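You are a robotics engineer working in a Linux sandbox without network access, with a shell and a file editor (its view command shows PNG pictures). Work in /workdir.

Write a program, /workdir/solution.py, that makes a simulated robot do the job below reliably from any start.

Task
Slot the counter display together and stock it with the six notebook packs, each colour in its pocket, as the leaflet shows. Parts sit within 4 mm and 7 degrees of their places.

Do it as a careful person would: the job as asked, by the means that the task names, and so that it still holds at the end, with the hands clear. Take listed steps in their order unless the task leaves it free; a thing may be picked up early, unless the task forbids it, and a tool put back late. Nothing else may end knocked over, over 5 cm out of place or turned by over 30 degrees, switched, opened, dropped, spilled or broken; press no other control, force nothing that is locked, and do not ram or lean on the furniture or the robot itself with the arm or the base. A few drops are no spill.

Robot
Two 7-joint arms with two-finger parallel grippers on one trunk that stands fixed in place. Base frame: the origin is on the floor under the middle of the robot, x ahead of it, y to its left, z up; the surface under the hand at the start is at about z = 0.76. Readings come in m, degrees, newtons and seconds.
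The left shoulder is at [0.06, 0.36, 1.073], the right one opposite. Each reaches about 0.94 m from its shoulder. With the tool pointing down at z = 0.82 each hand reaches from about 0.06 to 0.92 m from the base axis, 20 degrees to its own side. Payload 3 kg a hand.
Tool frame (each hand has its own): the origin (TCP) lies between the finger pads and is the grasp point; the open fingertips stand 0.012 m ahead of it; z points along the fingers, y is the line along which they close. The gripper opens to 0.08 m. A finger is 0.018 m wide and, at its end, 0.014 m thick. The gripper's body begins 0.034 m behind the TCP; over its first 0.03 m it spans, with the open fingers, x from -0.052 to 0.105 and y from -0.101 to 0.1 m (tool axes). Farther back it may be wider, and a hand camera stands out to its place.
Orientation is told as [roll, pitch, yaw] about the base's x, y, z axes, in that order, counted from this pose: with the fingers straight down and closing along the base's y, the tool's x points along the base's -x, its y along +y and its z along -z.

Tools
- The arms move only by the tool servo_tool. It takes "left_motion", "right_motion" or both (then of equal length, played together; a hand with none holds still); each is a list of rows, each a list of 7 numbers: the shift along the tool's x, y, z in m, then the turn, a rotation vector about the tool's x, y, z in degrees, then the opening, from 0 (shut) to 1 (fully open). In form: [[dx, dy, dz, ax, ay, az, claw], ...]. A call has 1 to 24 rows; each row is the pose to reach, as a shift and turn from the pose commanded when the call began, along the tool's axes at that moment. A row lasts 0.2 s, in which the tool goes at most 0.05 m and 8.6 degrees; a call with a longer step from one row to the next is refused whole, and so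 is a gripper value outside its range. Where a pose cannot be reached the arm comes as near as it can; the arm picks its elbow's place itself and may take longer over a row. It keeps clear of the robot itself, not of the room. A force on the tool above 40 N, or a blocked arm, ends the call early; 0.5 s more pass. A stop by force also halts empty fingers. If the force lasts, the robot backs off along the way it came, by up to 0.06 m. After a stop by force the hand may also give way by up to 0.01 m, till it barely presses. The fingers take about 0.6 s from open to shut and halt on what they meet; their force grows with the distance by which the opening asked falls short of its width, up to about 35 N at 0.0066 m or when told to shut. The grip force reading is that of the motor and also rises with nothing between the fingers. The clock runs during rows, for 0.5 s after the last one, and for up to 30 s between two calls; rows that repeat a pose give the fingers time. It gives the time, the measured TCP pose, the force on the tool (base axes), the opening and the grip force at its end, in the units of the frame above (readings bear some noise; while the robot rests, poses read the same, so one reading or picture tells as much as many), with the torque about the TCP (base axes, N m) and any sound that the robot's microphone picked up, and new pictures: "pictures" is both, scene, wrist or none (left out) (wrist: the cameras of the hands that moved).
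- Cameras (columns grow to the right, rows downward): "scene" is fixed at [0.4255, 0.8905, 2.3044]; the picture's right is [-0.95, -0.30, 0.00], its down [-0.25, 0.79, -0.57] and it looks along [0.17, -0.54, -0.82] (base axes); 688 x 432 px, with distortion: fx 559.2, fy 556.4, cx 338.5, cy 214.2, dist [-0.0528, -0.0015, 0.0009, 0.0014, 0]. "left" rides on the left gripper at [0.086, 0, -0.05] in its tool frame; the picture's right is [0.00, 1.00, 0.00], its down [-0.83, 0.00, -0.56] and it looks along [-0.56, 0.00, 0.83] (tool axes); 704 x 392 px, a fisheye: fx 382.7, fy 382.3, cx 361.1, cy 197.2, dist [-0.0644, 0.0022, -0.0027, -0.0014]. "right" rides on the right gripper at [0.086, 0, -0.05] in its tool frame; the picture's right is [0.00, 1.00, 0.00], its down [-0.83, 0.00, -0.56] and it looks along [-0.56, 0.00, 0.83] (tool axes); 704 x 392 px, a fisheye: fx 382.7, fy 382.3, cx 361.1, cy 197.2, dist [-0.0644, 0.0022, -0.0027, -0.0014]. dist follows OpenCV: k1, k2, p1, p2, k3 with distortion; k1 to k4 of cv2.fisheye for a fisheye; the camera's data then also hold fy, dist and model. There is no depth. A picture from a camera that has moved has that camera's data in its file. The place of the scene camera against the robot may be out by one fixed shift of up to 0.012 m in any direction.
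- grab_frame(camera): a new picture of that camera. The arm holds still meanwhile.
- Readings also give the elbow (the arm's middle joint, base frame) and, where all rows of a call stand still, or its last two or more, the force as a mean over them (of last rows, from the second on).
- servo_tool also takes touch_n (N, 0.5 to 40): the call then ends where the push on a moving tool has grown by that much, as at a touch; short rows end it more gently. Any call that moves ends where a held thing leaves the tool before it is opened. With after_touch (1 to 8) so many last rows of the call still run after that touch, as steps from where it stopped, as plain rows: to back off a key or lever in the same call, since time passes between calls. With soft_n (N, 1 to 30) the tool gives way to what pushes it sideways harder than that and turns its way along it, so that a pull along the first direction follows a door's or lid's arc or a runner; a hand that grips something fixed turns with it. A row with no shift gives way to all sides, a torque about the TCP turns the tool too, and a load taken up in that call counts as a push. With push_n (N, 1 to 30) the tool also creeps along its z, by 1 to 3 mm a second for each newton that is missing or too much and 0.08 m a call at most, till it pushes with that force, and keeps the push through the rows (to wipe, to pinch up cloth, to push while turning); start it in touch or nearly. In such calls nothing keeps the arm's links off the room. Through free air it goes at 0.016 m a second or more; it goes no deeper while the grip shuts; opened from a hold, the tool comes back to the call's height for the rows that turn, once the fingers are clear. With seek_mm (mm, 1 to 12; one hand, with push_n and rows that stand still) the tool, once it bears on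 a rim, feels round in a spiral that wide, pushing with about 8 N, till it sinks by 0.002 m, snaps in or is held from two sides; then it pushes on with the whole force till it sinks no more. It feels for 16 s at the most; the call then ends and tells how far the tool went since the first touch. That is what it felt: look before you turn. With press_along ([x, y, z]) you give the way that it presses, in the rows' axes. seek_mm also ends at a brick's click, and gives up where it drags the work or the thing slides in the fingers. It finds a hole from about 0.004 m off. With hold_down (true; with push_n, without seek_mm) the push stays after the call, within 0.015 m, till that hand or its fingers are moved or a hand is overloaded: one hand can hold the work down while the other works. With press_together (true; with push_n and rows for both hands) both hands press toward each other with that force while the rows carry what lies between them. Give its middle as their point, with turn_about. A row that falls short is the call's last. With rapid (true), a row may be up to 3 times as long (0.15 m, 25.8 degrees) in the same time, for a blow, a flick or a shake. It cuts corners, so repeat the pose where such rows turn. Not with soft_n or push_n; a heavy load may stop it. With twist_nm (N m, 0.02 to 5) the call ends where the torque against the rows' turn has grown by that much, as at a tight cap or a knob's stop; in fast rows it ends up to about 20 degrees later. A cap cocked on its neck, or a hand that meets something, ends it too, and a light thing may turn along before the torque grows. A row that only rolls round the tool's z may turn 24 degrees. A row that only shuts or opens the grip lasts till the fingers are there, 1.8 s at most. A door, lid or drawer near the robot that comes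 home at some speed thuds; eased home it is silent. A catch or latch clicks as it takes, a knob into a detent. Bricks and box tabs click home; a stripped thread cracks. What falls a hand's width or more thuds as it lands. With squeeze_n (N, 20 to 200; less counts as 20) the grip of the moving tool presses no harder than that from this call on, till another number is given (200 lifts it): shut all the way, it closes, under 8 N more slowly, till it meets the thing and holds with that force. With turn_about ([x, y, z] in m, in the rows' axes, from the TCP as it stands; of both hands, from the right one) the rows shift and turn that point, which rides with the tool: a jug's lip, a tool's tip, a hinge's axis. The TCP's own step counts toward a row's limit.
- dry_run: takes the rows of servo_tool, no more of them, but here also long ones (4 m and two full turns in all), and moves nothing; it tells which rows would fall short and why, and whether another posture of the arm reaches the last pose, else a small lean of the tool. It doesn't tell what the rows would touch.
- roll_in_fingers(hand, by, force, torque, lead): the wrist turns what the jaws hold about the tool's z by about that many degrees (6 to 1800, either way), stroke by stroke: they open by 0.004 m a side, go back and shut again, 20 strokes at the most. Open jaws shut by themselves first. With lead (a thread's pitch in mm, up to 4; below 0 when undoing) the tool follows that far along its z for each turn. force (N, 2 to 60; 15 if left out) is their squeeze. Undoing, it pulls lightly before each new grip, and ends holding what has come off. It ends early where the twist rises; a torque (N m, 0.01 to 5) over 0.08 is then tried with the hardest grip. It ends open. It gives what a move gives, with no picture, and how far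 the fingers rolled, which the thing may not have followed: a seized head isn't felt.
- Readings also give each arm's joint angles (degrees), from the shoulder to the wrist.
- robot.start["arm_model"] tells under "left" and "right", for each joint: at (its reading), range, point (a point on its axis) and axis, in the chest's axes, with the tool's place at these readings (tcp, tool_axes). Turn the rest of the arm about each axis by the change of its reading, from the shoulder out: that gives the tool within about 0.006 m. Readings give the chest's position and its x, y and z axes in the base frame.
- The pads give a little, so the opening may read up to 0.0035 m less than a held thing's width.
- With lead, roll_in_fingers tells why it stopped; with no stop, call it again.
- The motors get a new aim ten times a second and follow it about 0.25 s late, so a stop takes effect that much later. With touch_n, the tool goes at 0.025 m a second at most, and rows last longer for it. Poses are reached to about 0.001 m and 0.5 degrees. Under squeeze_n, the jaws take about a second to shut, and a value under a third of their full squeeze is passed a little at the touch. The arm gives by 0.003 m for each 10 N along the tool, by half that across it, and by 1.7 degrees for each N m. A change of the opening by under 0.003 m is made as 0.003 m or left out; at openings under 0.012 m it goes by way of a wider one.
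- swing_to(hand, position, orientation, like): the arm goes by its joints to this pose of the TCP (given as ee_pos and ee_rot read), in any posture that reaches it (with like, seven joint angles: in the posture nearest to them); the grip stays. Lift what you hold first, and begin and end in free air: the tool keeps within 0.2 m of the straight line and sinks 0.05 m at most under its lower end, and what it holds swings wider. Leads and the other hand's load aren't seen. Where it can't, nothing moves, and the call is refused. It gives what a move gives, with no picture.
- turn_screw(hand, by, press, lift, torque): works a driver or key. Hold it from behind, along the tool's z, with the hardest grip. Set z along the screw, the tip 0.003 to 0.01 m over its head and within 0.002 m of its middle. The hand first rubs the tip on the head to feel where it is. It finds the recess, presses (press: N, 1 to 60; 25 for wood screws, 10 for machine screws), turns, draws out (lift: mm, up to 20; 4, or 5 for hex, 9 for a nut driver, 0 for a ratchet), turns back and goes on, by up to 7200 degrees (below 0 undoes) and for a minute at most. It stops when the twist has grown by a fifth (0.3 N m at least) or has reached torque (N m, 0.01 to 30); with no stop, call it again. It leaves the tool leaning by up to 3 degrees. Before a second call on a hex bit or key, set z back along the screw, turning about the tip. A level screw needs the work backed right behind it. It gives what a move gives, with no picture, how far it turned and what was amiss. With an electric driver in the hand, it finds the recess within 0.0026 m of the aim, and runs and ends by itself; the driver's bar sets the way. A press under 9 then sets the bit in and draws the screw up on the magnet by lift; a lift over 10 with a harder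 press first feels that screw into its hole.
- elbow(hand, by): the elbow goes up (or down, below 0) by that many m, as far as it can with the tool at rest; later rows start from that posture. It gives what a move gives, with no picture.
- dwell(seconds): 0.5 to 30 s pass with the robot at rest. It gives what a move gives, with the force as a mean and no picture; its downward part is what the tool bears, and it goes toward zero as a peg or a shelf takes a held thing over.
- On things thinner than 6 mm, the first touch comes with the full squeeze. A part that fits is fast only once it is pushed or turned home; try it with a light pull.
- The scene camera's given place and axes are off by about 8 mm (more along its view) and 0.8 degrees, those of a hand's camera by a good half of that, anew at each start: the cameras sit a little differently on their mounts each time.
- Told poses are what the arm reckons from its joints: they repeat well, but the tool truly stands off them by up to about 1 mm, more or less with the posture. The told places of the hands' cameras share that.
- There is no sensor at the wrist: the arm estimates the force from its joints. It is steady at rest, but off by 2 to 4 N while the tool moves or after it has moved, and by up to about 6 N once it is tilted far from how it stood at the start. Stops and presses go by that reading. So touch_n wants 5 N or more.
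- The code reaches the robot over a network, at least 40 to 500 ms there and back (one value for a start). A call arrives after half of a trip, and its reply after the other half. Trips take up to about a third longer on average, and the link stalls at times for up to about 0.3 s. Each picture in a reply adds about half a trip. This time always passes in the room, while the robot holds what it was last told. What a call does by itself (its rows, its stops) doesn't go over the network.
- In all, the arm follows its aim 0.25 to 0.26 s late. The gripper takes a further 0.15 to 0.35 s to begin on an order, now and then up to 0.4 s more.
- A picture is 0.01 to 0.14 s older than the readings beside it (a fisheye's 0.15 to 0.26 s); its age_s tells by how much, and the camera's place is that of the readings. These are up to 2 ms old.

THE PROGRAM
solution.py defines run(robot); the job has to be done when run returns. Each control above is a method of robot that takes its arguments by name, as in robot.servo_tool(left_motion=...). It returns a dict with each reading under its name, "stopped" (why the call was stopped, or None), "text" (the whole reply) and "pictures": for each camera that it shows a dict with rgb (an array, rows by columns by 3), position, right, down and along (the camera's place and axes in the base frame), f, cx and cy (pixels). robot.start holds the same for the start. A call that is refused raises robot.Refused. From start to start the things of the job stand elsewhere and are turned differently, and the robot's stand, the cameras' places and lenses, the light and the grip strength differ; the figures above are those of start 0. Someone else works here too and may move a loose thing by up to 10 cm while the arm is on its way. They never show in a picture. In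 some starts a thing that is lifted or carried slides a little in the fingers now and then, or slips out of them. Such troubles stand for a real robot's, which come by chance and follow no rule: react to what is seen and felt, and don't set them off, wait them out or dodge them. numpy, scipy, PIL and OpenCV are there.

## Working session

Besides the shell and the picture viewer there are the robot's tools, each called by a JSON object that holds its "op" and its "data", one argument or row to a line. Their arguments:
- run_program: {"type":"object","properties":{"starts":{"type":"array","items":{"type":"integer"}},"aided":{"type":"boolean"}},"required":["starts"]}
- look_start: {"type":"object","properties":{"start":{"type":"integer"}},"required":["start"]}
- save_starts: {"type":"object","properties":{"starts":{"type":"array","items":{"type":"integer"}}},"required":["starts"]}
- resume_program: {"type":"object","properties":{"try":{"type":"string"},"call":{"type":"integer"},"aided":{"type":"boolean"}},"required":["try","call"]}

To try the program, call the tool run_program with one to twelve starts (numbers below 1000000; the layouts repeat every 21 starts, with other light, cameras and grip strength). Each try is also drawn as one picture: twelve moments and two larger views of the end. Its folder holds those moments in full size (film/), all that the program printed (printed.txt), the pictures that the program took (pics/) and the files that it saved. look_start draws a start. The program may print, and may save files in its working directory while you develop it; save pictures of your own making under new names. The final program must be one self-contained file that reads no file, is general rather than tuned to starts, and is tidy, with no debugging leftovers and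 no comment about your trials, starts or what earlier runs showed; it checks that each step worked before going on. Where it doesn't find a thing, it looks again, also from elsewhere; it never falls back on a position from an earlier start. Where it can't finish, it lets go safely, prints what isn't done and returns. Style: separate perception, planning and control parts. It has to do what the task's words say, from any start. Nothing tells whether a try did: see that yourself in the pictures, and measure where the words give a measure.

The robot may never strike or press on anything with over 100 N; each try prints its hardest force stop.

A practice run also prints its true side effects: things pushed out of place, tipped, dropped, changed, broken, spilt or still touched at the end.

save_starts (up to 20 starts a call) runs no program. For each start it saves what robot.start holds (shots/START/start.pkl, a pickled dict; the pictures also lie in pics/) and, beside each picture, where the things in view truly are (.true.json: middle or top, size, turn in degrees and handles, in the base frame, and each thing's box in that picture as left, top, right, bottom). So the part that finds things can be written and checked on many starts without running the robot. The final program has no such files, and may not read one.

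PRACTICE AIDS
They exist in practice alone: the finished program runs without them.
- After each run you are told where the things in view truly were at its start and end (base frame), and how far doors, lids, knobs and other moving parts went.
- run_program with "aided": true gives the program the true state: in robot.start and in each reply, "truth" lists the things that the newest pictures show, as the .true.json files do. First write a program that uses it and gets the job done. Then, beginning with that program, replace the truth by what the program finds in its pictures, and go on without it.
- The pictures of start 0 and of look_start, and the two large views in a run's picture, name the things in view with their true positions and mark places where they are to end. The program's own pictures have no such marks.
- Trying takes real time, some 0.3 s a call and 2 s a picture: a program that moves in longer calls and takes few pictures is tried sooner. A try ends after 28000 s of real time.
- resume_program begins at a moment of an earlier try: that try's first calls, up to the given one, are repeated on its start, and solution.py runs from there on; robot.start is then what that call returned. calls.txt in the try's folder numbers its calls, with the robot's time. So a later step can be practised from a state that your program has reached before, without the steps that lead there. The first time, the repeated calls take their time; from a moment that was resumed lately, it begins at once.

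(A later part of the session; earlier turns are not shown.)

```bash
cd /workdir && cat src/bb_search.py src/bc_table.py
```

```text
# ---- A part that has fallen may lie in any pose. Straight edges that the known things do not
# explain are matched between views, and the part's own edges are laid along them.

FALLEN_FIT = 0.62


class Sketch:
    """The unexplained straight edges of a view, as a pinhole camera in its place would draw them."""

    FOCUS, SIZE, COARSE = 380.0, np.array([920, 480]), 4

    def __init__(self, view, scene, colours):
        self.pose, self.eye = view.pose, view.pose[:3, 3]
        rays = self.rays(np.moveaxis(np.mgrid[:self.SIZE[0], :self.SIZE[1]], 0, -1).swapaxes(0, 1))
        pixels = view.project_local(rays).astype(np.float32)
        image, colour = (cv2.remap(source, pixels[..., 0], pixels[..., 1], cv2.INTER_LINEAR, borderMode=cv2.BORDER_REPLICATE)
                         for source in (view.image, np.max([view.colour_map(name) for name in colours], axis=0)))
        self.colour = cv2.dilate(colour, np.ones((7, 7)))
        coarse = np.s_[self.COARSE // 2::self.COARSE, self.COARSE // 2::self.COARSE]
        self.depth = self.depth_of(rays[coarse], [*scene, TABLE], 0.0)
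        self.depth[~view.shows(pixels[coarse]) | (self.depth_of(rays[coarse], view.hands, 0.003) < 1)] = 0
        self.depth = np.where(self.depth > 0, cv2.dilate(self.depth, np.ones((3, 3))), 0)
        self.depth[[0, -1]], self.depth[:, [0, -1]] = 0, 0
        known = self.draw(np.concatenate([np.zeros((0, 2, 2)), *(
            self.strokes(outline) for outline in outlines([view], scene, scene, 2000))]), 0.9)
        known = np.array([cv2.dilate(layer, np.ones((5, 5))) for layer in known])
        segments = self.detect(image)
        points = segments[:, :1] + np.linspace(0.05, 0.95, 10)[:, None] * np.diff(segments, axis=1)
        fresh = ~self.look_up(known, points, self.bins_of(segments)[:, None]).astype(bool) & (self.depth_at(points) > 0)
        self.segments = segments[fresh.mean(1) > 0.35]
        edges = np.array([spread_out(layer, 2.5) for layer in self.draw(self.segments, 0.75)])
        self.edges = np.array([cv2.subtract(layer, cv2.subtract(cv2.blur(layer, (41, 41)), 45)) for layer in edges])

    def rays(self, pixels):
        flat = (pixels - self.SIZE / 2) / self.FOCUS
        return np.concatenate([flat, np.ones_like(flat[..., :1])], -1).astype(np.float32)

    def pixels(self, local):
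        return local[..., :2] * (np.float32(self.FOCUS) / np.maximum(local[..., 2:], 0.01)) + np.float32(self.SIZE / 2)

    def depth_of(self, rays, bodies, margin):
        ends = apply(self.pose, rays.reshape(-1, 3))
        shares = np.min([free_share(self.eye, ends, body, margin) for body in bodies], axis=0)
        return shares.reshape(rays.shape[:2]).astype(np.float32)

    def look_up(self, image, pixels, *layer):
        at = np.clip(pixels + 0.5, 0, np.array(image.shape[:-3:-1], np.float32) - 1).astype(np.int32)
        return image[(*layer, at[..., 1], at[..., 0])]

    def depth_at(self, pixels):
        return self.look_up(self.depth, pixels / self.COARSE - 0.5)

    def strokes(self, outline):
        """An outline's points as short segments."""
        half = outline.directions @ outline.body.pose[:3, :3].T * Shape.SPACING / 2
        return self.pixels(apply(inverse(self.pose), np.stack([outline.points - half, outline.points + half], 1)))

    @staticmethod
    def bins_of(segments):
        return direction_bins((segments[:, 1] - segments[:, 0])[:, ::-1] * (1, -1))

    def draw(self, segments, spread):
        """Edge maps that show the segments, each in the layers near to its direction."""
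        along = segments[:, 1] - segments[:, 0]
        turns = np.arctan2(-along[:, 0], along[:, 1]) * View.BINS / np.pi
        layers = np.zeros((View.BINS, *self.SIZE[::-1]), np.uint8)
        for index, layer in enumerate(layers):
            chosen = segments[np.abs(wrap(turns - index, View.BINS)) < spread]
            cv2.polylines(layer, list(np.rint(chosen).astype(np.int32)), False, 255)
        return layers

    @staticmethod
    def detect(image):
        """The straight edges of brightness and of colour, the longest first."""
        red, green, blue = cv2.split(image)
        detector = cv2.createLineSegmentDetector(cv2.LSD_REFINE_STD, 0.8, 0.6, 0.8)
        found = [detector.detect(np.clip(channel, 0, 255).astype(np.uint8))[0]
                 for channel in ((red + green + blue) / 3 - 70, 128 + (red - blue) / 2, 128 + (red - green) / 2)]
        segments = np.concatenate([np.zeros((0, 1, 4)), *(part for part in found if part is not None)]).reshape(-1, 2, 2)
        lengths = np.linalg.norm(segments[:, 1] - segments[:, 0], axis=1)
        return segments[np.argsort(-lengths)[:np.sum(lengths > 11)]]

    def evidence(self, local, directions):
        """For points on edges, in the camera's frame: how well each is drawn, and whether it is in sight."""
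        pixels = self.pixels(local)
        normals = local[..., (1, 2)] * directions[..., (2, 0)] - local[..., (2, 0)] * directions[..., (1, 2)]
        drawn = self.look_up(self.edges, pixels, direction_bins(normals)) * np.float32(1 / 255)
        return drawn, (local[..., 2] > 0.05) & (local[..., 2] < self.depth_at(pixels) + 0.006)

    def score(self, edges, poses):
        """For each pose of a shape, how well its edge points are drawn, less the wrong colour beside them."""
        to_camera = (inverse(self.pose) @ poses).astype(np.float32)
        turns, shifts, edges = to_camera[:, :3, :3], to_camera[:, None, :3, 3], edges.astype(np.float32)
        eyes = -(shifts @ turns)[:, 0]
        first, second = (eyes @ edges[:, k].T > (edges[:, k] * edges[:, 0]).sum(1) for k in (2, 4))
        turns = turns.transpose(0, 2, 1)
        drawn, seen = self.evidence(edges[:, 0] @ turns + shifts, edges[:, 1] @ turns)
        inside = edges[:, 0] + edges[:, 3] * np.minimum(0.5, 0.01 / np.linalg.norm(edges[:, 3], axis=1))[:, None]
        wrong = 1 - self.look_up(self.colour, self.pixels(inside @ turns + shifts)) * np.float32(1 / 255)
        return (seen * ((first | second) * (drawn - 0.25) - 0.6 * first * wrong)).mean(1)


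def edges_in_space(sketches, near, most):
    """The straight edges that several sketches agree on, each as its two ends, the clearest first."""
    planes = []
    for sketch in sketches:
        rays = sketch.rays(sketch.segments[:250]) @ sketch.pose[:3, :3].T
        planes.append((sketch.eye, rays, unit(np.cross(rays[:, 0], rays[:, 1]))))
    lines = []
    for (eye_a, rays_a, normals_a), (eye_b, rays_b, normals_b) in itertools.combinations(planes, 2):
        a, b = np.nonzero(np.abs(normals_a @ normals_b.T) < np.cos(np.radians(8)))
        ends = [eye + rays * ((normals @ (other - eye))[:, None, None] / (rays @ normals[..., None] + 1e-12))
                for eye, other, rays, normals in ((eye_a, eye_b, rays_a[a], normals_b[b]),
                                                  (eye_b, eye_a, rays_b[b], normals_a[a]))]
        along = unit(np.cross(normals_a[a], normals_b[b]))
        spans = np.sort([(end @ along[..., None])[..., 0] for end in ends], axis=2)
        shared = np.stack([spans[..., 0].max(0), spans[..., 1].min(0)], 1)
        ends = ends[0][:, :1] + (shared - (ends[0][:, 0] * along).sum(1, keepdims=True))[..., None] * along[:, None]
        length = shared[:, 1] - shared[:, 0]
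        inside = (np.linalg.norm((ends - near)[..., :2], axis=2) < 0.4) & (np.abs(ends[..., 2] - TABLE_Z - 0.165) < 0.17)
        lines.append(ends[inside.all(1) & (length > 0.015) & (length > 0.25 * np.ptp(spans, axis=(0, 2)))])
    lines = np.concatenate(lines)
    points = lines[:, :1] + np.linspace(0.05, 0.95, 8)[:, None] * np.diff(lines, axis=1)
    votes = 0
    for sketch in sketches:
        drawn, seen = sketch.evidence(apply(inverse(sketch.pose), points), np.diff(lines, axis=1) @ sketch.pose[:3, :3])
        votes = votes + ((drawn - 0.25) * seen).mean(1)
    lines = lines[np.argsort(-np.maximum(votes - 0.8, 0) * np.sqrt(np.linalg.norm(lines[:, 1] - lines[:, 0], axis=1)))]
    return distinct_lines(lines, most)


def distinct_lines(lines, most):
    """The first of the lines, leaving out those that run along an earlier one."""
    chosen = []
    while len(lines) and len(chosen) < most:
        chosen.append(lines[0])
        off = np.linalg.norm(np.cross(lines - lines[0, 0], unit(lines[0, 1] - lines[0, 0])), axis=2)
        lines = lines[off.max(1) > 0.0045]
    return chosen


def line_frame(line):
    """A frame in the middle of a line, with its x along it; and the line's length."""
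    start, end = line
    frame = pose((start + end) / 2)
    frame[:3, :3] = Rotation.align_vectors([unit(end - start)], [EX])[0].as_matrix()
    return frame, np.linalg.norm(end - start)


def poses_along(shape, line):
    """The poses in which one of the shape's long edges runs along the line, clear of the table."""
    frame, length = line_frame(line)
    own = np.array(sorted(shape.lines, key=lambda ends: -np.linalg.norm(ends[1] - ends[0])))
    corners, poses = np.c_[shape.corners, np.ones(len(shape.corners))], [np.zeros((0, 4, 4))]
    for edge, own_length in map(line_frame, distinct_lines(own, 8)):
        if own_length > max(length - 0.03, 0.04):
            radius = np.linalg.norm(apply(inverse(edge), shape.corners)[:, 1:], axis=1).max()
            slack = abs(own_length - length) / 2 + 0.004
            slides, rolls = np.meshgrid(np.linspace(-slack, slack, int(slack / 0.004) + 2),
                                        np.linspace(0, 360, int(radius / 0.0013) + 4, endpoint=False))
            steps = step_pose(np.c_[slides.ravel(), np.zeros((slides.size, 2)), rolls.ravel(), np.zeros((slides.size, 2))])
            poses += [frame @ steps @ pose(yaw=yaw) @ inverse(edge) for yaw in (0, 180)]
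    poses = np.concatenate(poses)
    return poses[(poses[:, 2] @ corners.T).min(1) > TABLE_Z - 0.006]


def distinct_poses(shape, poses, scores, most):
    """The best poses, leaving out those that are close to a better one."""
    poses, chosen = poses[np.argsort(-scores)], []
    corners = np.c_[shape.corners, np.ones(len(shape.corners))].T
    while len(poses) and len(chosen) < most:
        chosen.append(poses[0])
        poses = poses[np.abs((poses - poses[0]) @ corners).max((1, 2)) > 0.008]
    return chosen


def likely_poses(sketches, shape, near, most):
    """The poses of the shape that the sketches bear out best."""
    def scores(poses, points):
        edges = shape.edges[np.linspace(0, len(shape.edges) - 1, points).astype(int)]
        return np.concatenate([sum(sketch.score(edges, poses[i:i + 2000]) for sketch in sketches)
                               for i in range(0, len(poses), 2000)])

    def polish(place):
        middle, sway = pose(shape.middle), np.r_[[0.003] * 3, np.degrees(0.006 / np.hypot(*shape.size[[[1, 2, 0], [2, 0, 1]]]))]
        for scale in (1.5, 1, 0.7, 0.4):
            steps = np.vstack([np.zeros(6), scale * sway * random.normal(size=(100, 6)) * (random.random((100, 6)) < 0.5)])
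            poses = place @ middle @ step_pose(steps) @ inverse(middle)
            place = poses[scores(poses, 90).argmax()]
        return place

    random, found = np.random.default_rng(0), []
    for line in edges_in_space(sketches, near, 16):
        poses = poses_along(shape, line)
        if len(poses):
            best = poses[np.argsort(-scores(poses, 28))[:150]]
            found += distinct_poses(shape, best, scores(best, 120), 2)
    for count in (12, most):
        if found:
            poses = np.array([place @ turn for place in found for turn in half_turns(shape)])
            found = [polish(place) for place in distinct_poses(shape, poses, scores(poses, 150), 2 * count)]
            found = distinct_poses(shape, np.array(found), scores(np.array(found), 200), count)
    return found


def colours_of(part):
    if part.kind == "pack":
        return "white", part.name.split()[0]
    return (part.colour, "red") if part.kind in PRINTED else (part.colour,)


def print_shown(views, part, scene):
    """How much redder the part is where its front bears red words than on the rest of its faces."""
    levels = []
    for view in views:
        front = apply(inverse(part.pose), view.pose[:3, 3])[1] < 0
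        face = [[x, (-1 if front else 1) * 0.0021, z * part.shape.size[2]]
                for x in np.linspace(-0.1, 0.1, 40) for z in np.linspace(0.4, 0.65, 6)]
        points = apply(part.pose, face)
        seen = in_sight(view, points, scene, part)
        words = front & (np.array(face)[seen, 0] > PRINTED[part.kind])
        levels.extend(np.where(words, 1, -1) * view.read(view.colour_map("red"), view.project(points[seen])))
    return np.sum(levels) / (len(levels) + 20)


def right_way_round(views, part, scene, last):
    """Of the poses in which the part has the same outline, the one that its print and its last
    pose speak for. A riser has no top or front of its own."""
    place, merits = part.pose, []
    options = [place @ turn for turn in same_outline(part.shape)]
    for part.pose in options:
        along = 2 if part.kind == "post" else 0
        merit = part.pose[:3, along] @ last[:3, along] + (4 if "riser" in part.kind else 0.1) * part.pose[2, 2]
        merits.append(merit + (30 * print_shown(views, part, scene) if part.kind in PRINTED else 0))
    return options[int(np.argmax(merits))]


def find_fallen(views, part, scene, near):
    """Looks for a part in any pose, near that point or in one of its homes. Tells whether it was found."""
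    sketches, fits, last = [Sketch(view, scene, colours_of(part)) for view in views], [], part.pose
    middle, body = pose(part.shape.middle), [Body(part.kind, np.eye(4))]
    for part.pose in [*part.homes, *likely_poses(sketches, part.shape, near, 8)]:
        refine(views, [part], scene, [Freedom([part], [0.004] * 3 + [4] * 3, part.pose @ middle)], (5, 3, 2))
        drawn = sum(sketch.score(part.shape.edges, part.pose[None])[0] for sketch in sketches) / len(views)
        room, fit = clearance(body, part.pose, [*scene, TABLE])[0], support(views, [part], scene)
        fits.append((fit + drawn - 50 * max(0, abs(room) - 0.0025), part.pose))
    merit, part.pose = max(fits, key=lambda result: result[0], default=(0, last))
    part.pose = right_way_round(views, part, scene, last) if merit >= FALLEN_FIT else last
    return merit >= FALLEN_FIT


# ---- What the pictures have shown so far

GOOD_FIT = 0.5


class Table:
    """What stands where. A group is a thing on the table, followed by the parts that it holds."""

    def __init__(self):
        self.mounts = {hand: np.eye(4) for hand in HANDS}
        self.display = loaded("plinth")
        self.racks = [loaded("board rack", BOARD_RACK), loaded("pack rack", PACK_RACK),
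                      loaded("post stand", POST_STAND)]
        self.loose, self.lost = [], []

    @property
    def groups(self):
        return [self.display, *self.racks, *self.loose]

    @property
    def racked(self):
        return [body for rack in self.racks for body in rack]

    def scene(self, without=()):
        return [body for group in self.groups for body in group if body not in without]

    def group_of(self, body):
        return next(group for group in self.groups if body in group)

    def remove(self, body):
        self.group_of(body).remove(body)
        self.loose = [group for group in self.loose if group]

    def lose(self, part):
        if part in self.scene():
            self.remove(part)
        if part not in self.lost:
            self.lost.append(part)

    def read(self, views):
        """Finds the whole kit. Returns the name of something that it could not find, if any."""
        scene = []
        for group in [self.display, *self.racks]:
            find(views, group, scene)
            scene += group
            if support(views, group, scene) < 0.7 * GOOD_FIT:
                return group[0].kind
        self.loose = []
        self.calibrate(views, self.groups)
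        wanted = ["low riser", "tall riser"] * 2
        while wanted:
            riser = find_loose(views, set(wanted), self.scene())
            if riser is None:
                return wanted[0]
            wanted.remove(riser.kind)
            self.loose.append([riser])
        self.calibrate(views, self.groups)
        packs = self.racks[1][1:]
        for pack, colour in zip(packs, pack_colours(views, packs, self.scene())):
            pack.name = f"{colour} pack"
        return None

    def calibrate(self, views, groups):
        """Finds how each camera truly sits on its hand, from its views of things of known shape."""
        mounts = {hand: Freedom([view for view in views if view.hand == hand], [0.003, 0.003, 0.008] + [0.4] * 3)
                  for hand in HANDS}
        for view in views:
            view.pose = view.told @ self.mounts[view.hand]
        refine(views, [body for group in groups for body in group], self.scene(),
               [*mounts.values(), *map(on_table, groups), *unsteady(views)], (6, 4, 2.5, 2))
        for hand, freedom in mounts.items():
            self.mounts[hand] = self.mounts[hand] @ step_pose(freedom.moved)

    def confirm(self, views, group, span=0.012, held=()):
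        """Looks for a group near where it was. Tells whether it is there."""
        flat, scene = laid_flat(group[0]), [*self.scene(), *held]
        before = group[0].pose if flat is None else flat
        place_bodies(group, before)
        search(views, group, scene, pose(group[0].middle), [span, span, 0, 0, 0, 300 * span], budget=1500)
        freedom = on_table(group) if flat is not None else Freedom(group, [0.003, 0.003, 0.001, 1, 1, 3], pose(group[0].middle))
        refine(views, group, scene, [freedom, *unsteady(views)])
        if support(views, group, scene) >= GOOD_FIT:
            return True
        place_bodies(group, before)
        return False

    def find_again(self, views, group):
        """Looks far and wide for a rack or the display, when it is no longer where it was."""
        before, others = group[0].pose, self.scene(without=group)
        starts = [before @ pose((x, y, 0), yaw) for x, y, yaw in
                  itertools.product((-0.08, 0, 0.08), (-0.08, 0, 0.08), (-30, 0, 30))]
        for look in (lambda: hunt(views, group, others, starts, 0.04, 15), lambda: find(views, group, others)):
            look()
            if support(views, group, self.scene()) >= GOOD_FIT:
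                return True
            place_bodies(group, before)
        return False

    def find_lost(self, views, part, near):
        """Looks for a lost part in any pose, once the things round it are made sure of."""
        for group in self.groups:
            if np.linalg.norm((group[0].middle - near)[:2]) < 0.3:
                self.confirm(views, group, 0.006)
        if not find_fallen(views, part, self.scene(), near):
            return False
        part.snags = []
        self.lost.remove(part)
        self.loose.append([part])
        return True

    def measure_part(self, views, part, spread, spans):
        """Fits one part on its own, beside the group that it stands in."""
        fit = fit_near(views, part, [], self.scene(), part.pose, spans, lambda: [Freedom([part], spread, part.pose)])
        return fit >= 0.8 * GOOD_FIT

    def measure_racked(self, views, part):
        return self.measure_part(views, part, [0.001, 0.0007, 0, 1, 0, 0.5], (0.004, 0, 0, 4.5, 0, 0))

    def measure_fitted(self, views, part):
        return self.measure_part(views, part, [0.002, 0.001, 0.0005, 1, 0.5, 0.5], (0.003, 0.002, 0, 0, 0, 0))

    def measure_held(self, views, part, tool):
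        """Fits a held part and the display at once; the first view is that of the holding hand.
        A post shows too little of its ends to tell how high it is held."""
        frame, ends = pose(tool[:3, 3] - part.pose[:3, 3]) @ part.pose, part.kind != "post"
        fit = fit_near(views, part, self.display, [*self.scene(), part], frame,
                       [0.012 * ends, 0.002, 0.028 * ends, 0, 12, 0],
                       lambda: [Freedom([part], [0.001 + 0.002 * ends, 0.001, 0.003 * ends, 0.4, 3, 0.4], frame),
                                Freedom(self.display, [0.002, 0.002, 0.001, 0.15, 0.15, 0.5], self.display[0].pose),
                                *unsteady(views[1:], 0.001, 0.3)])
        return fit >= 0.8 * GOOD_FIT

    def measure_offered(self, views, part, tool):
        """Fits a part that one hand offers to the other; it may have slid between the pads."""
        fit = fit_near(views, part, [], [*self.scene(), part], tool, [0.015, 0, 0.02, 0, 12, 0],
                       lambda: [Freedom([part], [0.003, 0.001, 0.003, 1, 3, 1], tool), *unsteady(views[1:], 0.001, 0.3)])
        return fit >= 0.8 * GOOD_FIT

    def sits(self, part, place):
        """Whether the part is in that place on the plinth."""
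        middle = pose(part.shape.middle)
        gaps = (gap_between(self.display[0].pose @ place @ turn @ middle, part.pose @ middle) for turn in turns_of(part))
        return any(distance < 0.006 and angle < 6 for distance, angle in gaps)
```

```bash
cd /workdir && sed -n 1,330p src/c_planning.py
```

```text
# ======================================================================================
# PLANNING
# ======================================================================================

DOWN = np.diag([-1.0, 1.0, -1.0, 1.0])          # the tool with its fingers straight down
SIDE = {"left": 1, "right": -1}
OTHER = {"left": "right", "right": "left"}
SHOULDER = {hand: np.array([0.06, 0.36 * SIDE[hand], 1.073]) for hand in HANDS}
UPPER_ARM, FOREARM, FOREARM_KINK, WRIST_OFFSET, WRIST_TO_TCP = 0.3266, 0.3928, 12.0, 0.088, 0.207
LONGEST_STRETCH, SHORTEST_STRETCH, FARTHEST_ACROSS = 0.711, 0.24, 0.28
TWIST_MIDDLE, TWIST_SPAN = -45.0, 157.0         # of the last joint
MOST_BEND, MOST_ROLL = 135.0, 115.0             # between forearm and tool, and about the forearm
STEEPEST = 67.0                                 # the tool's tilt near to things
STAND_OFF = 0.065                               # of a hand that looks at what it is about to grip
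HANDS_APART, WRISTS_APART = 0.025, 0.2
CAMERA_IN_TOOL, CAMERA_DIP = np.array([0.086, 0, -0.05]), 56.0


def tool_pose(position, yaw=0.0, pitch=0.0):
    return pose(position, yaw, pitch) @ DOWN


def backed_off(tool, distance):
    return tool @ pose((0, 0, -distance))


def dot(first, second):
    return (first * second).sum(-1, keepdims=True)


def tilt_of(tools):
    """How far the fingers point away from straight down."""
    return np.degrees(np.arccos(np.clip(-tools[..., 2, 2], -1, 1)))


class Wrist:
    """How an arm with its elbow up holds the tool, or each of several tools."""

    def __init__(self, hand, tools):
        axis = tools[..., :3, 2]
        forearm = flange = tools[..., :3, 3] - WRIST_TO_TCP * axis - SHOULDER[hand]
        for _ in range(2):
            out = unit(forearm - dot(forearm, axis) * axis)
            centre = flange - WRIST_OFFSET * out
            length = np.sqrt(dot(centre, centre))
            cosine = (length ** 2 + FOREARM ** 2 - UPPER_ARM ** 2) / (2 * length * FOREARM)
            droop = np.arccos(np.clip(cosine, -1, 1)) + np.radians(FOREARM_KINK)
            under = unit(centre * centre[..., 2:] / length ** 2 - EZ)
            forearm = centre / length * np.cos(droop) + under * np.sin(droop)
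        twist = np.degrees(np.arctan2(-dot(out, tools[..., :3, 1]), -dot(out, tools[..., :3, 0])))[..., 0]
        self.stretch, self.twist = length[..., 0], wrap(SIDE[hand] * twist - TWIST_MIDDLE)
        self.bend = np.degrees(np.arccos(np.clip(dot(forearm, axis)[..., 0], -1, 1)))
        self.roll = np.degrees(np.arccos(np.clip(dot(unit(np.cross(forearm, axis)), unit(np.cross(EZ, centre)))[..., 0], -1, 1)))
        self.forearm = np.zeros(tools.shape)
        self.forearm[..., :3, :] = np.stack([np.cross(np.cross(axis, out), forearm), np.cross(axis, out), forearm,
                                             centre + SHOULDER[hand]], -1)
        self.forearm[..., 3, 3] = 1


def reaches(hand, tools):
    wrist = Wrist(hand, tools)
    easy = (tilt_of(tools) < 25) | (wrist.roll <= np.minimum(4 * wrist.bend - 20, MOST_ROLL)) & (wrist.bend <= MOST_BEND)
    return (easy & (SHORTEST_STRETCH <= wrist.stretch) & (wrist.stretch <= LONGEST_STRETCH)
            & (np.abs(wrist.twist) <= TWIST_SPAN) & (-SIDE[hand] * tools[..., 1, 3] <= FARTHEST_ACROSS))


def within_reach(hand, tool):
    """The pose, drawn toward the shoulder as far as the arm's length demands."""
    for _ in range(6):
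        excess = Wrist(hand, tool).stretch - LONGEST_STRETCH
        if excess <= 0:
            break
        tool = pose(unit((SHOULDER[hand] - tool[:3, 3]) * (1, 1, 0)) * (excess + 0.0003)) @ tool
    return tool


def leg(hand, start, end, step=0.04, turn=7.5):
    """Poses along a straight line, with the tool turning the way round that the wrist can go."""
    def coordinates(tool):
        tilt = unit(np.cross(-EZ, tool[:3, 2])) * tilt_of(tool)
        out = tool[:3, 3] - SHOULDER[hand]
        middle = np.degrees(np.arctan2(out[1], out[0])) + TWIST_MIDDLE * SIDE[hand]
        yaw = yaw_of(step_pose([0, 0, 0, *-tilt]) @ tool @ DOWN)
        return np.r_[tool[:3, 3], tilt[:2], middle + wrap(yaw - middle)]

    first, change = coordinates(start), coordinates(end) - coordinates(start)
    if gap_between(start, end)[1] < 10:
        change[5] = wrap(change[5])
    count = int(max(np.linalg.norm(change[:3]) / step, np.linalg.norm(change[3:]) / turn)) + 1
    return [step_pose([*values[:5], 0]) @ pose(yaw=values[5]) @ DOWN
            for values in (first + change * (i + 1) / count for i in range(count))]


def box_gaps(first, second, poses):
    """For each pose of the first boxes in the frame of the second, a lower bound of their
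    distance, from the axes that may separate them. Boxes come as (lows, highs)."""
    turns = poses[:, :3, :3]
    own, eye = turns.transpose(0, 2, 1), np.broadcast_to(np.eye(3), turns.shape)
    mixed = np.cross(eye[:, :, None], own[:, None] + (1e-7, 2e-7, 3e-7)).reshape(-1, 9, 3)
    axes = np.concatenate([eye, own, unit(mixed)], axis=1)
    middles = (first[0] + first[1]) / 2 @ own + poses[:, None, :3, 3]
    at_first = axes @ middles.transpose(0, 2, 1)
    half_first = np.abs(axes @ turns) @ (first[1] - first[0]).T / 2
    at_second, half_second = axes @ (second[0] + second[1]).T / 2, np.abs(axes) @ (second[1] - second[0]).T / 2
    gaps = np.abs(at_first[..., None] - at_second[:, :, None]) - half_first[..., None] - half_second[:, :, None]
    return gaps.max(1).min((1, 2))


def clearance(movers, poses, scene, most=0.06):
    """For each pose, the room between the scene and the bodies that ride in that pose's frame."""
    poses = np.reshape(poses, (-1, 4, 4))
    room = np.full(len(poses), most)
    for mover, body in itertools.product(movers, scene):
        relative = inverse(body.pose) @ poses @ mover.pose
        middles = relative[:, :3, :3] @ mover.shape.middle + relative[:, :3, 3]
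        outside = np.maximum(np.abs(middles - body.shape.middle) - body.shape.size / 2, 0)
        near = np.linalg.norm(outside, axis=1) - np.linalg.norm(mover.shape.size) / 2 < room
        if near.any():
            gaps = box_gaps((mover.shape.lows, mover.shape.highs), (body.shape.lows, body.shape.highs),
                            relative[near])
            room[near] = np.minimum(room[near], gaps)
    return room


def hand_movers(opening, hold=None):
    """The bodies that ride with a tool: the hand, and what it holds."""
    movers = hand_bodies(np.eye(4), opening)
    return movers + [Body(hold.part.kind, inverse(hold.grip))] if hold else movers


def route(hand, start, goal, movers, scene):
    """Up, across and down, at the lowest height that leaves enough room. Returns the poses and that room."""
    floor, scene = max(start[2, 3], goal[2, 3]), [*scene, TABLE]
    at_start, at_goal = clearance(movers, [start, goal], scene)
    wanted, best = min(0.04, 0.9 * at_goal), None
    for height in np.arange(floor, max(1.33, floor + 0.01), 0.02):
        corners = [start, *(within_reach(hand, raised(end, height - end[2, 3])) for end in (start, goal)), goal]
        pairs = list(zip(corners, corners[1:]))
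        up, across, down = (clearance(movers, leg(hand, *pair, 0.012, 4), scene).min() for pair in pairs)
        up -= min(at_start, 0)
        room = min(across, wanted) + 3 * min(up, down, 0)
        if best is None or room > best[0] + 0.002:
            best = room, min(across, up, down), pairs
        if room >= wanted or across >= wanted and up < 0:
            break
    _, room, pairs = best
    path = [tool for pair in pairs if max(gap_between(*pair)) > 1e-4 for tool in leg(hand, *pair)]
    return [within_reach(hand, tool) for tool in path[:-1]] + [goal], room


def way_out(part, tool, movers, scene):
    """The shift that lifts a gripped part from among the things round it."""
    axes = [axis * np.sign(axis[2]) for axis in part.pose[:3, :3].T]
    ways = [way for way in (*axes, EZ, -tool[:3, 2]) if way[2] > 0.5]

    def room_along(start, way):
        path = [pose(way * lift) @ start for lift in np.arange(0.006, 0.12, 0.008)]
        return np.minimum(clearance(movers, path, scene), 0.001).mean()

    way = max(ways, key=lambda way: room_along(tool, way) + 0.0005 * way[2])
    lifts = np.arange(0.035, 0.13, 0.015)
    return way * next((lift for lift in lifts if room_along(pose(way * lift) @ tool, EZ) > 0), lifts[-1])


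def lift_for(movers, tool, scene, room):
    """How far the tool has to be raised till its bodies have that much room."""
    lifts = np.arange(0, 0.3, 0.001)
    enough = clearance(movers, [raised(tool, lift) for lift in lifts], scene, room + 0.001) >= room
    return lifts[np.argmax(enough)]


class Grasp:
    """A way to take a part: the hand, the tool's pose in the part's frame, the width between
    the fingers and how far they reach down the part's sides; once it is chosen, also the part."""

    def __init__(self, hand, grip, width, depth, cost):
        self.hand, self.grip, self.width, self.depth, self.cost = hand, grip, width, depth, cost
        self.part = None

    @property
    def gape(self):
        """How far the fingers open round the part."""
        return min(FULL_OPENING, self.width + (0.006 if self.width == PACK_THICKNESS else 0.011))

    def changed(self, **values):
        grasp = copy.copy(self)
        vars(grasp).update(values)
        return grasp


def both_ways(*values):
    return sorted({sign * value for value in values for sign in (-1, 1)})


# The plain grips on an upright part: places along its top edge, depths of the fingertips under
# that edge, and turns of the tool about its closing line. Deep grips bear a part that slides a little.
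PLAIN_GRIPS = {
    "panel": ((NOTCH_AT[-1],), (0.04, 0.032, 0.024), (0,)),
    **dict.fromkeys([*BOARD_HEIGHT, "header"],
                    (both_ways(0, 0.035, 0.05, 0.058, 0.068), (0.04, 0.032, 0.024, 0.018, 0.013), (0,))),
    "low riser": (both_ways(0, 0.015, 0.03), (0.024, 0.013), both_ways(0, 20)),
    "tall riser": (both_ways(0, 0.015, 0.03), (0.04, 0.026, 0.013), both_ways(0, 20)),
    "pack": (both_ways(0, 0.012, 0.024, 0.034), (0.036, 0.027, 0.0175), both_ways(0, 15, 30)),
    "post": (both_ways(0, 0.007), (0.04, 0.024), both_ways(*range(0, 70, 6))),
}


def grasps_along(shape, frame, width, alongs, depths, pitches):
    """The grasps over one side of a part. The frame's z points out of that side, its y is the closing line."""
    found = []
    for along, depth, pitch, yaw in itertools.product(alongs, depths, pitches, (0, 180)):
        grip = frame @ tool_pose((along, 0, FINGER_TIP - depth)) @ pose(pitch=pitch, yaw=yaw)
        sight = inverse(grip) @ pose(shape.middle)
        poor_view = sight[0, 3] > 0.002
        lever = np.linalg.norm(np.cross(grip[:3, 3] - shape.middle, frame[:3, 2]))
        found.append(Grasp(None, grip, width, depth, 20 * lever - 100 * depth + abs(pitch) / 20 + 2 * poor_view))
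    rooms = clearance(hand_movers(found[0].gape), [grasp.grip for grasp in found], [Body("part", np.eye(4), shape)])
    return [grasp.changed(hand=hand) for grasp, room in zip(found, rooms) if room > 0.0003 for hand in HANDS]


@functools.cache
def plain_grasps(kind):
    shape = SHAPES[kind]
    return grasps_along(shape, pose(shape.size * EZ), PACK_THICKNESS if kind == "pack" else shape.size[1], *PLAIN_GRIPS[kind])


def pinches(kind):
    """The blocks of a part that fit between the fingers, each with the axis along which they close."""
    shape = SHAPES[kind]
    low, high = shape.lows.min(0), shape.highs.max(0)
    if kind == "pack":
        return [(shape.lows[1] * (1, 1, 0), shape.highs[1], 1)]
    found = [(low, high, axis) for axis in range(3) if shape.size[axis] < FULL_OPENING - 0.004]
    return found + [(shape.lows[0], shape.highs[2], 2)] if kind == "panel" else found


def side_frames(low, high, closing):
    """The four sides of a block round its closing line: each one's frame, its length, and the depth under it."""
    size, axes = high - low, np.eye(3)
    for out in (sign * axes[axis] for axis in range(3) if axis != closing for sign in (1, -1)):
        frame = pose((low + high + out * size) / 2)
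        frame[:3, :3] = np.transpose([np.cross(axes[closing], out), axes[closing], out])
        yield frame, np.abs(frame[:3, 0]) @ size, np.abs(out) @ size


@functools.cache
def all_grasps(kind):
    """The grasps for a part that lies in any pose."""
    shape, found = SHAPES[kind], []
    for low, high, closing in pinches(kind):
        for frame, length, room in side_frames(low, high, closing):
            span = max(0.0, length / 2 - 0.012)
            alongs = np.linspace(-span, span, 1 + 2 * round(span / 0.024))
            depths = (0.002, 0.008) if room <= PLATE else [d for d in (0.012, 0.024, 0.038) if d < room + 0.011]
            pitches = both_ways(0, 15, 30) if room <= PLATE else both_ways(0, 20, 40, 60)
            found += grasps_along(shape, frame, round((high - low)[closing], 4), alongs, depths, pitches)
    on_part = [np.any(np.all((shape.lows - 0.003 < point) & (point < shape.highs + 0.003), axis=1))
               for point in (apply(grasp.grip, (0, 0, FINGER_TIP - min(grasp.depth / 2, 0.009))) for grasp in found)]
    found = list(itertools.compress(found, on_part))
    if kind == "pack":
        for frame, _, room in side_frames(shape.lows[0], shape.highs[0], 2):
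            if room < 0.05:
                found += grasps_along(shape, frame, shape.highs[0, 2], both_ways(0.055), (0.02, 0.012), (0,))
    return plain_grasps(kind) + [grasp.changed(cost=grasp.cost + 1.5 + 3 * (abs(grasp.grip[2, 1]) > 0.5)) for grasp in found]


def hold_for(part, grasp):
    """The opening to ask for and the hardest squeeze: the risers are light cartons."""
    if "riser" in part.kind:
        return grasp.width - 0.004, 20
    return 0.0, 24 if grasp.width == PACK_THICKNESS else 200


def turns_of(part):
    """The turns that a part may have in its place."""
    return same_outline(part.shape) if part.kind in ("low riser", "tall riser", "post") else [np.eye(4)]


def in_reach(options, place):
    """The grasps with which their hands can hold the part there, and a little above."""
    found = []
    for hand in HANDS:
        own = [grasp for grasp in options if grasp.hand == hand]
        tools = place @ np.reshape([grasp.grip for grasp in own], (-1, 4, 4))
        able = reaches(hand, tools) & reaches(hand, raised(tools, 0.035)) & (tilt_of(tools) <= STEEPEST)
        strain = 3 * np.maximum(Wrist(hand, tools).stretch - 0.5, 0) + np.maximum(tilt_of(tools) - 30, 0) / 15
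        found += [own[i].changed(cost=own[i].cost + strain[i]) for i in np.flatnonzero(able)]
    return found


def with_room(options, place, scene, backs=(0,), least=0.0015):
    """The grasps whose hands have room there, and on the last stretch of their way in; the best first."""
    for back in backs:
        found = []
        for gape in {grasp.gape for grasp in options}:
            own = [grasp for grasp in options if grasp.gape == gape]
            tools = backed_off(place @ np.array([grasp.grip for grasp in own]), back)
            rooms = clearance(hand_movers(gape if back < STAND_OFF else FULL_OPENING), tools, scene, least + 0.006)
            found += [grasp.changed(cost=grasp.cost + (back == 0) * 200 * (least + 0.006 - room))
                      for grasp, room in zip(own, rooms) if room >= least]
        options = found
    return sorted(options, key=lambda grasp: grasp.cost)


def usable(options, place, scene, backs=(0,), least=0.0015):
    """The grasps for which hand and forearm have reach and room with the part at that place."""
    found, arm = [], [Body("forearm", np.eye(4), FOREARM_END)]
    options = with_room(in_reach(options, place), place, [*scene, TABLE], backs, least)
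    for hand in HANDS:
        own = [grasp for grasp in options if grasp.hand == hand]
        if own:
            forearms = Wrist(hand, place @ np.array([grasp.grip for grasp in own])).forearm
            found += itertools.compress(own, clearance(arm, forearms, [*scene, TABLE], 0.01) >= 0.005)
    return sorted(found, key=lambda grasp: grasp.cost)


def ways_to_take(part, options, scene, least=0.0015):
    """The grasps with which the part can be taken where it is; those that have snagged come last."""
    def snags(grasp):
        return sum(np.abs(grasp.grip - grip).max() < 0.4 and gap_between(grasp.grip, grip)[0] < 0.02 for grip in part.snags)

    options = usable(options, part.pose, [body for body in scene if body is not part], (0, 0.015, 0.03, STAND_OFF), least)
    return sorted((grasp.changed(part=part, cost=grasp.cost + 2.5 * snags(grasp)) for grasp in options), key=cost_of)


class Goal:
    """Where a part is to go: its poses there, the things round it, and from how high it may be let go."""
```

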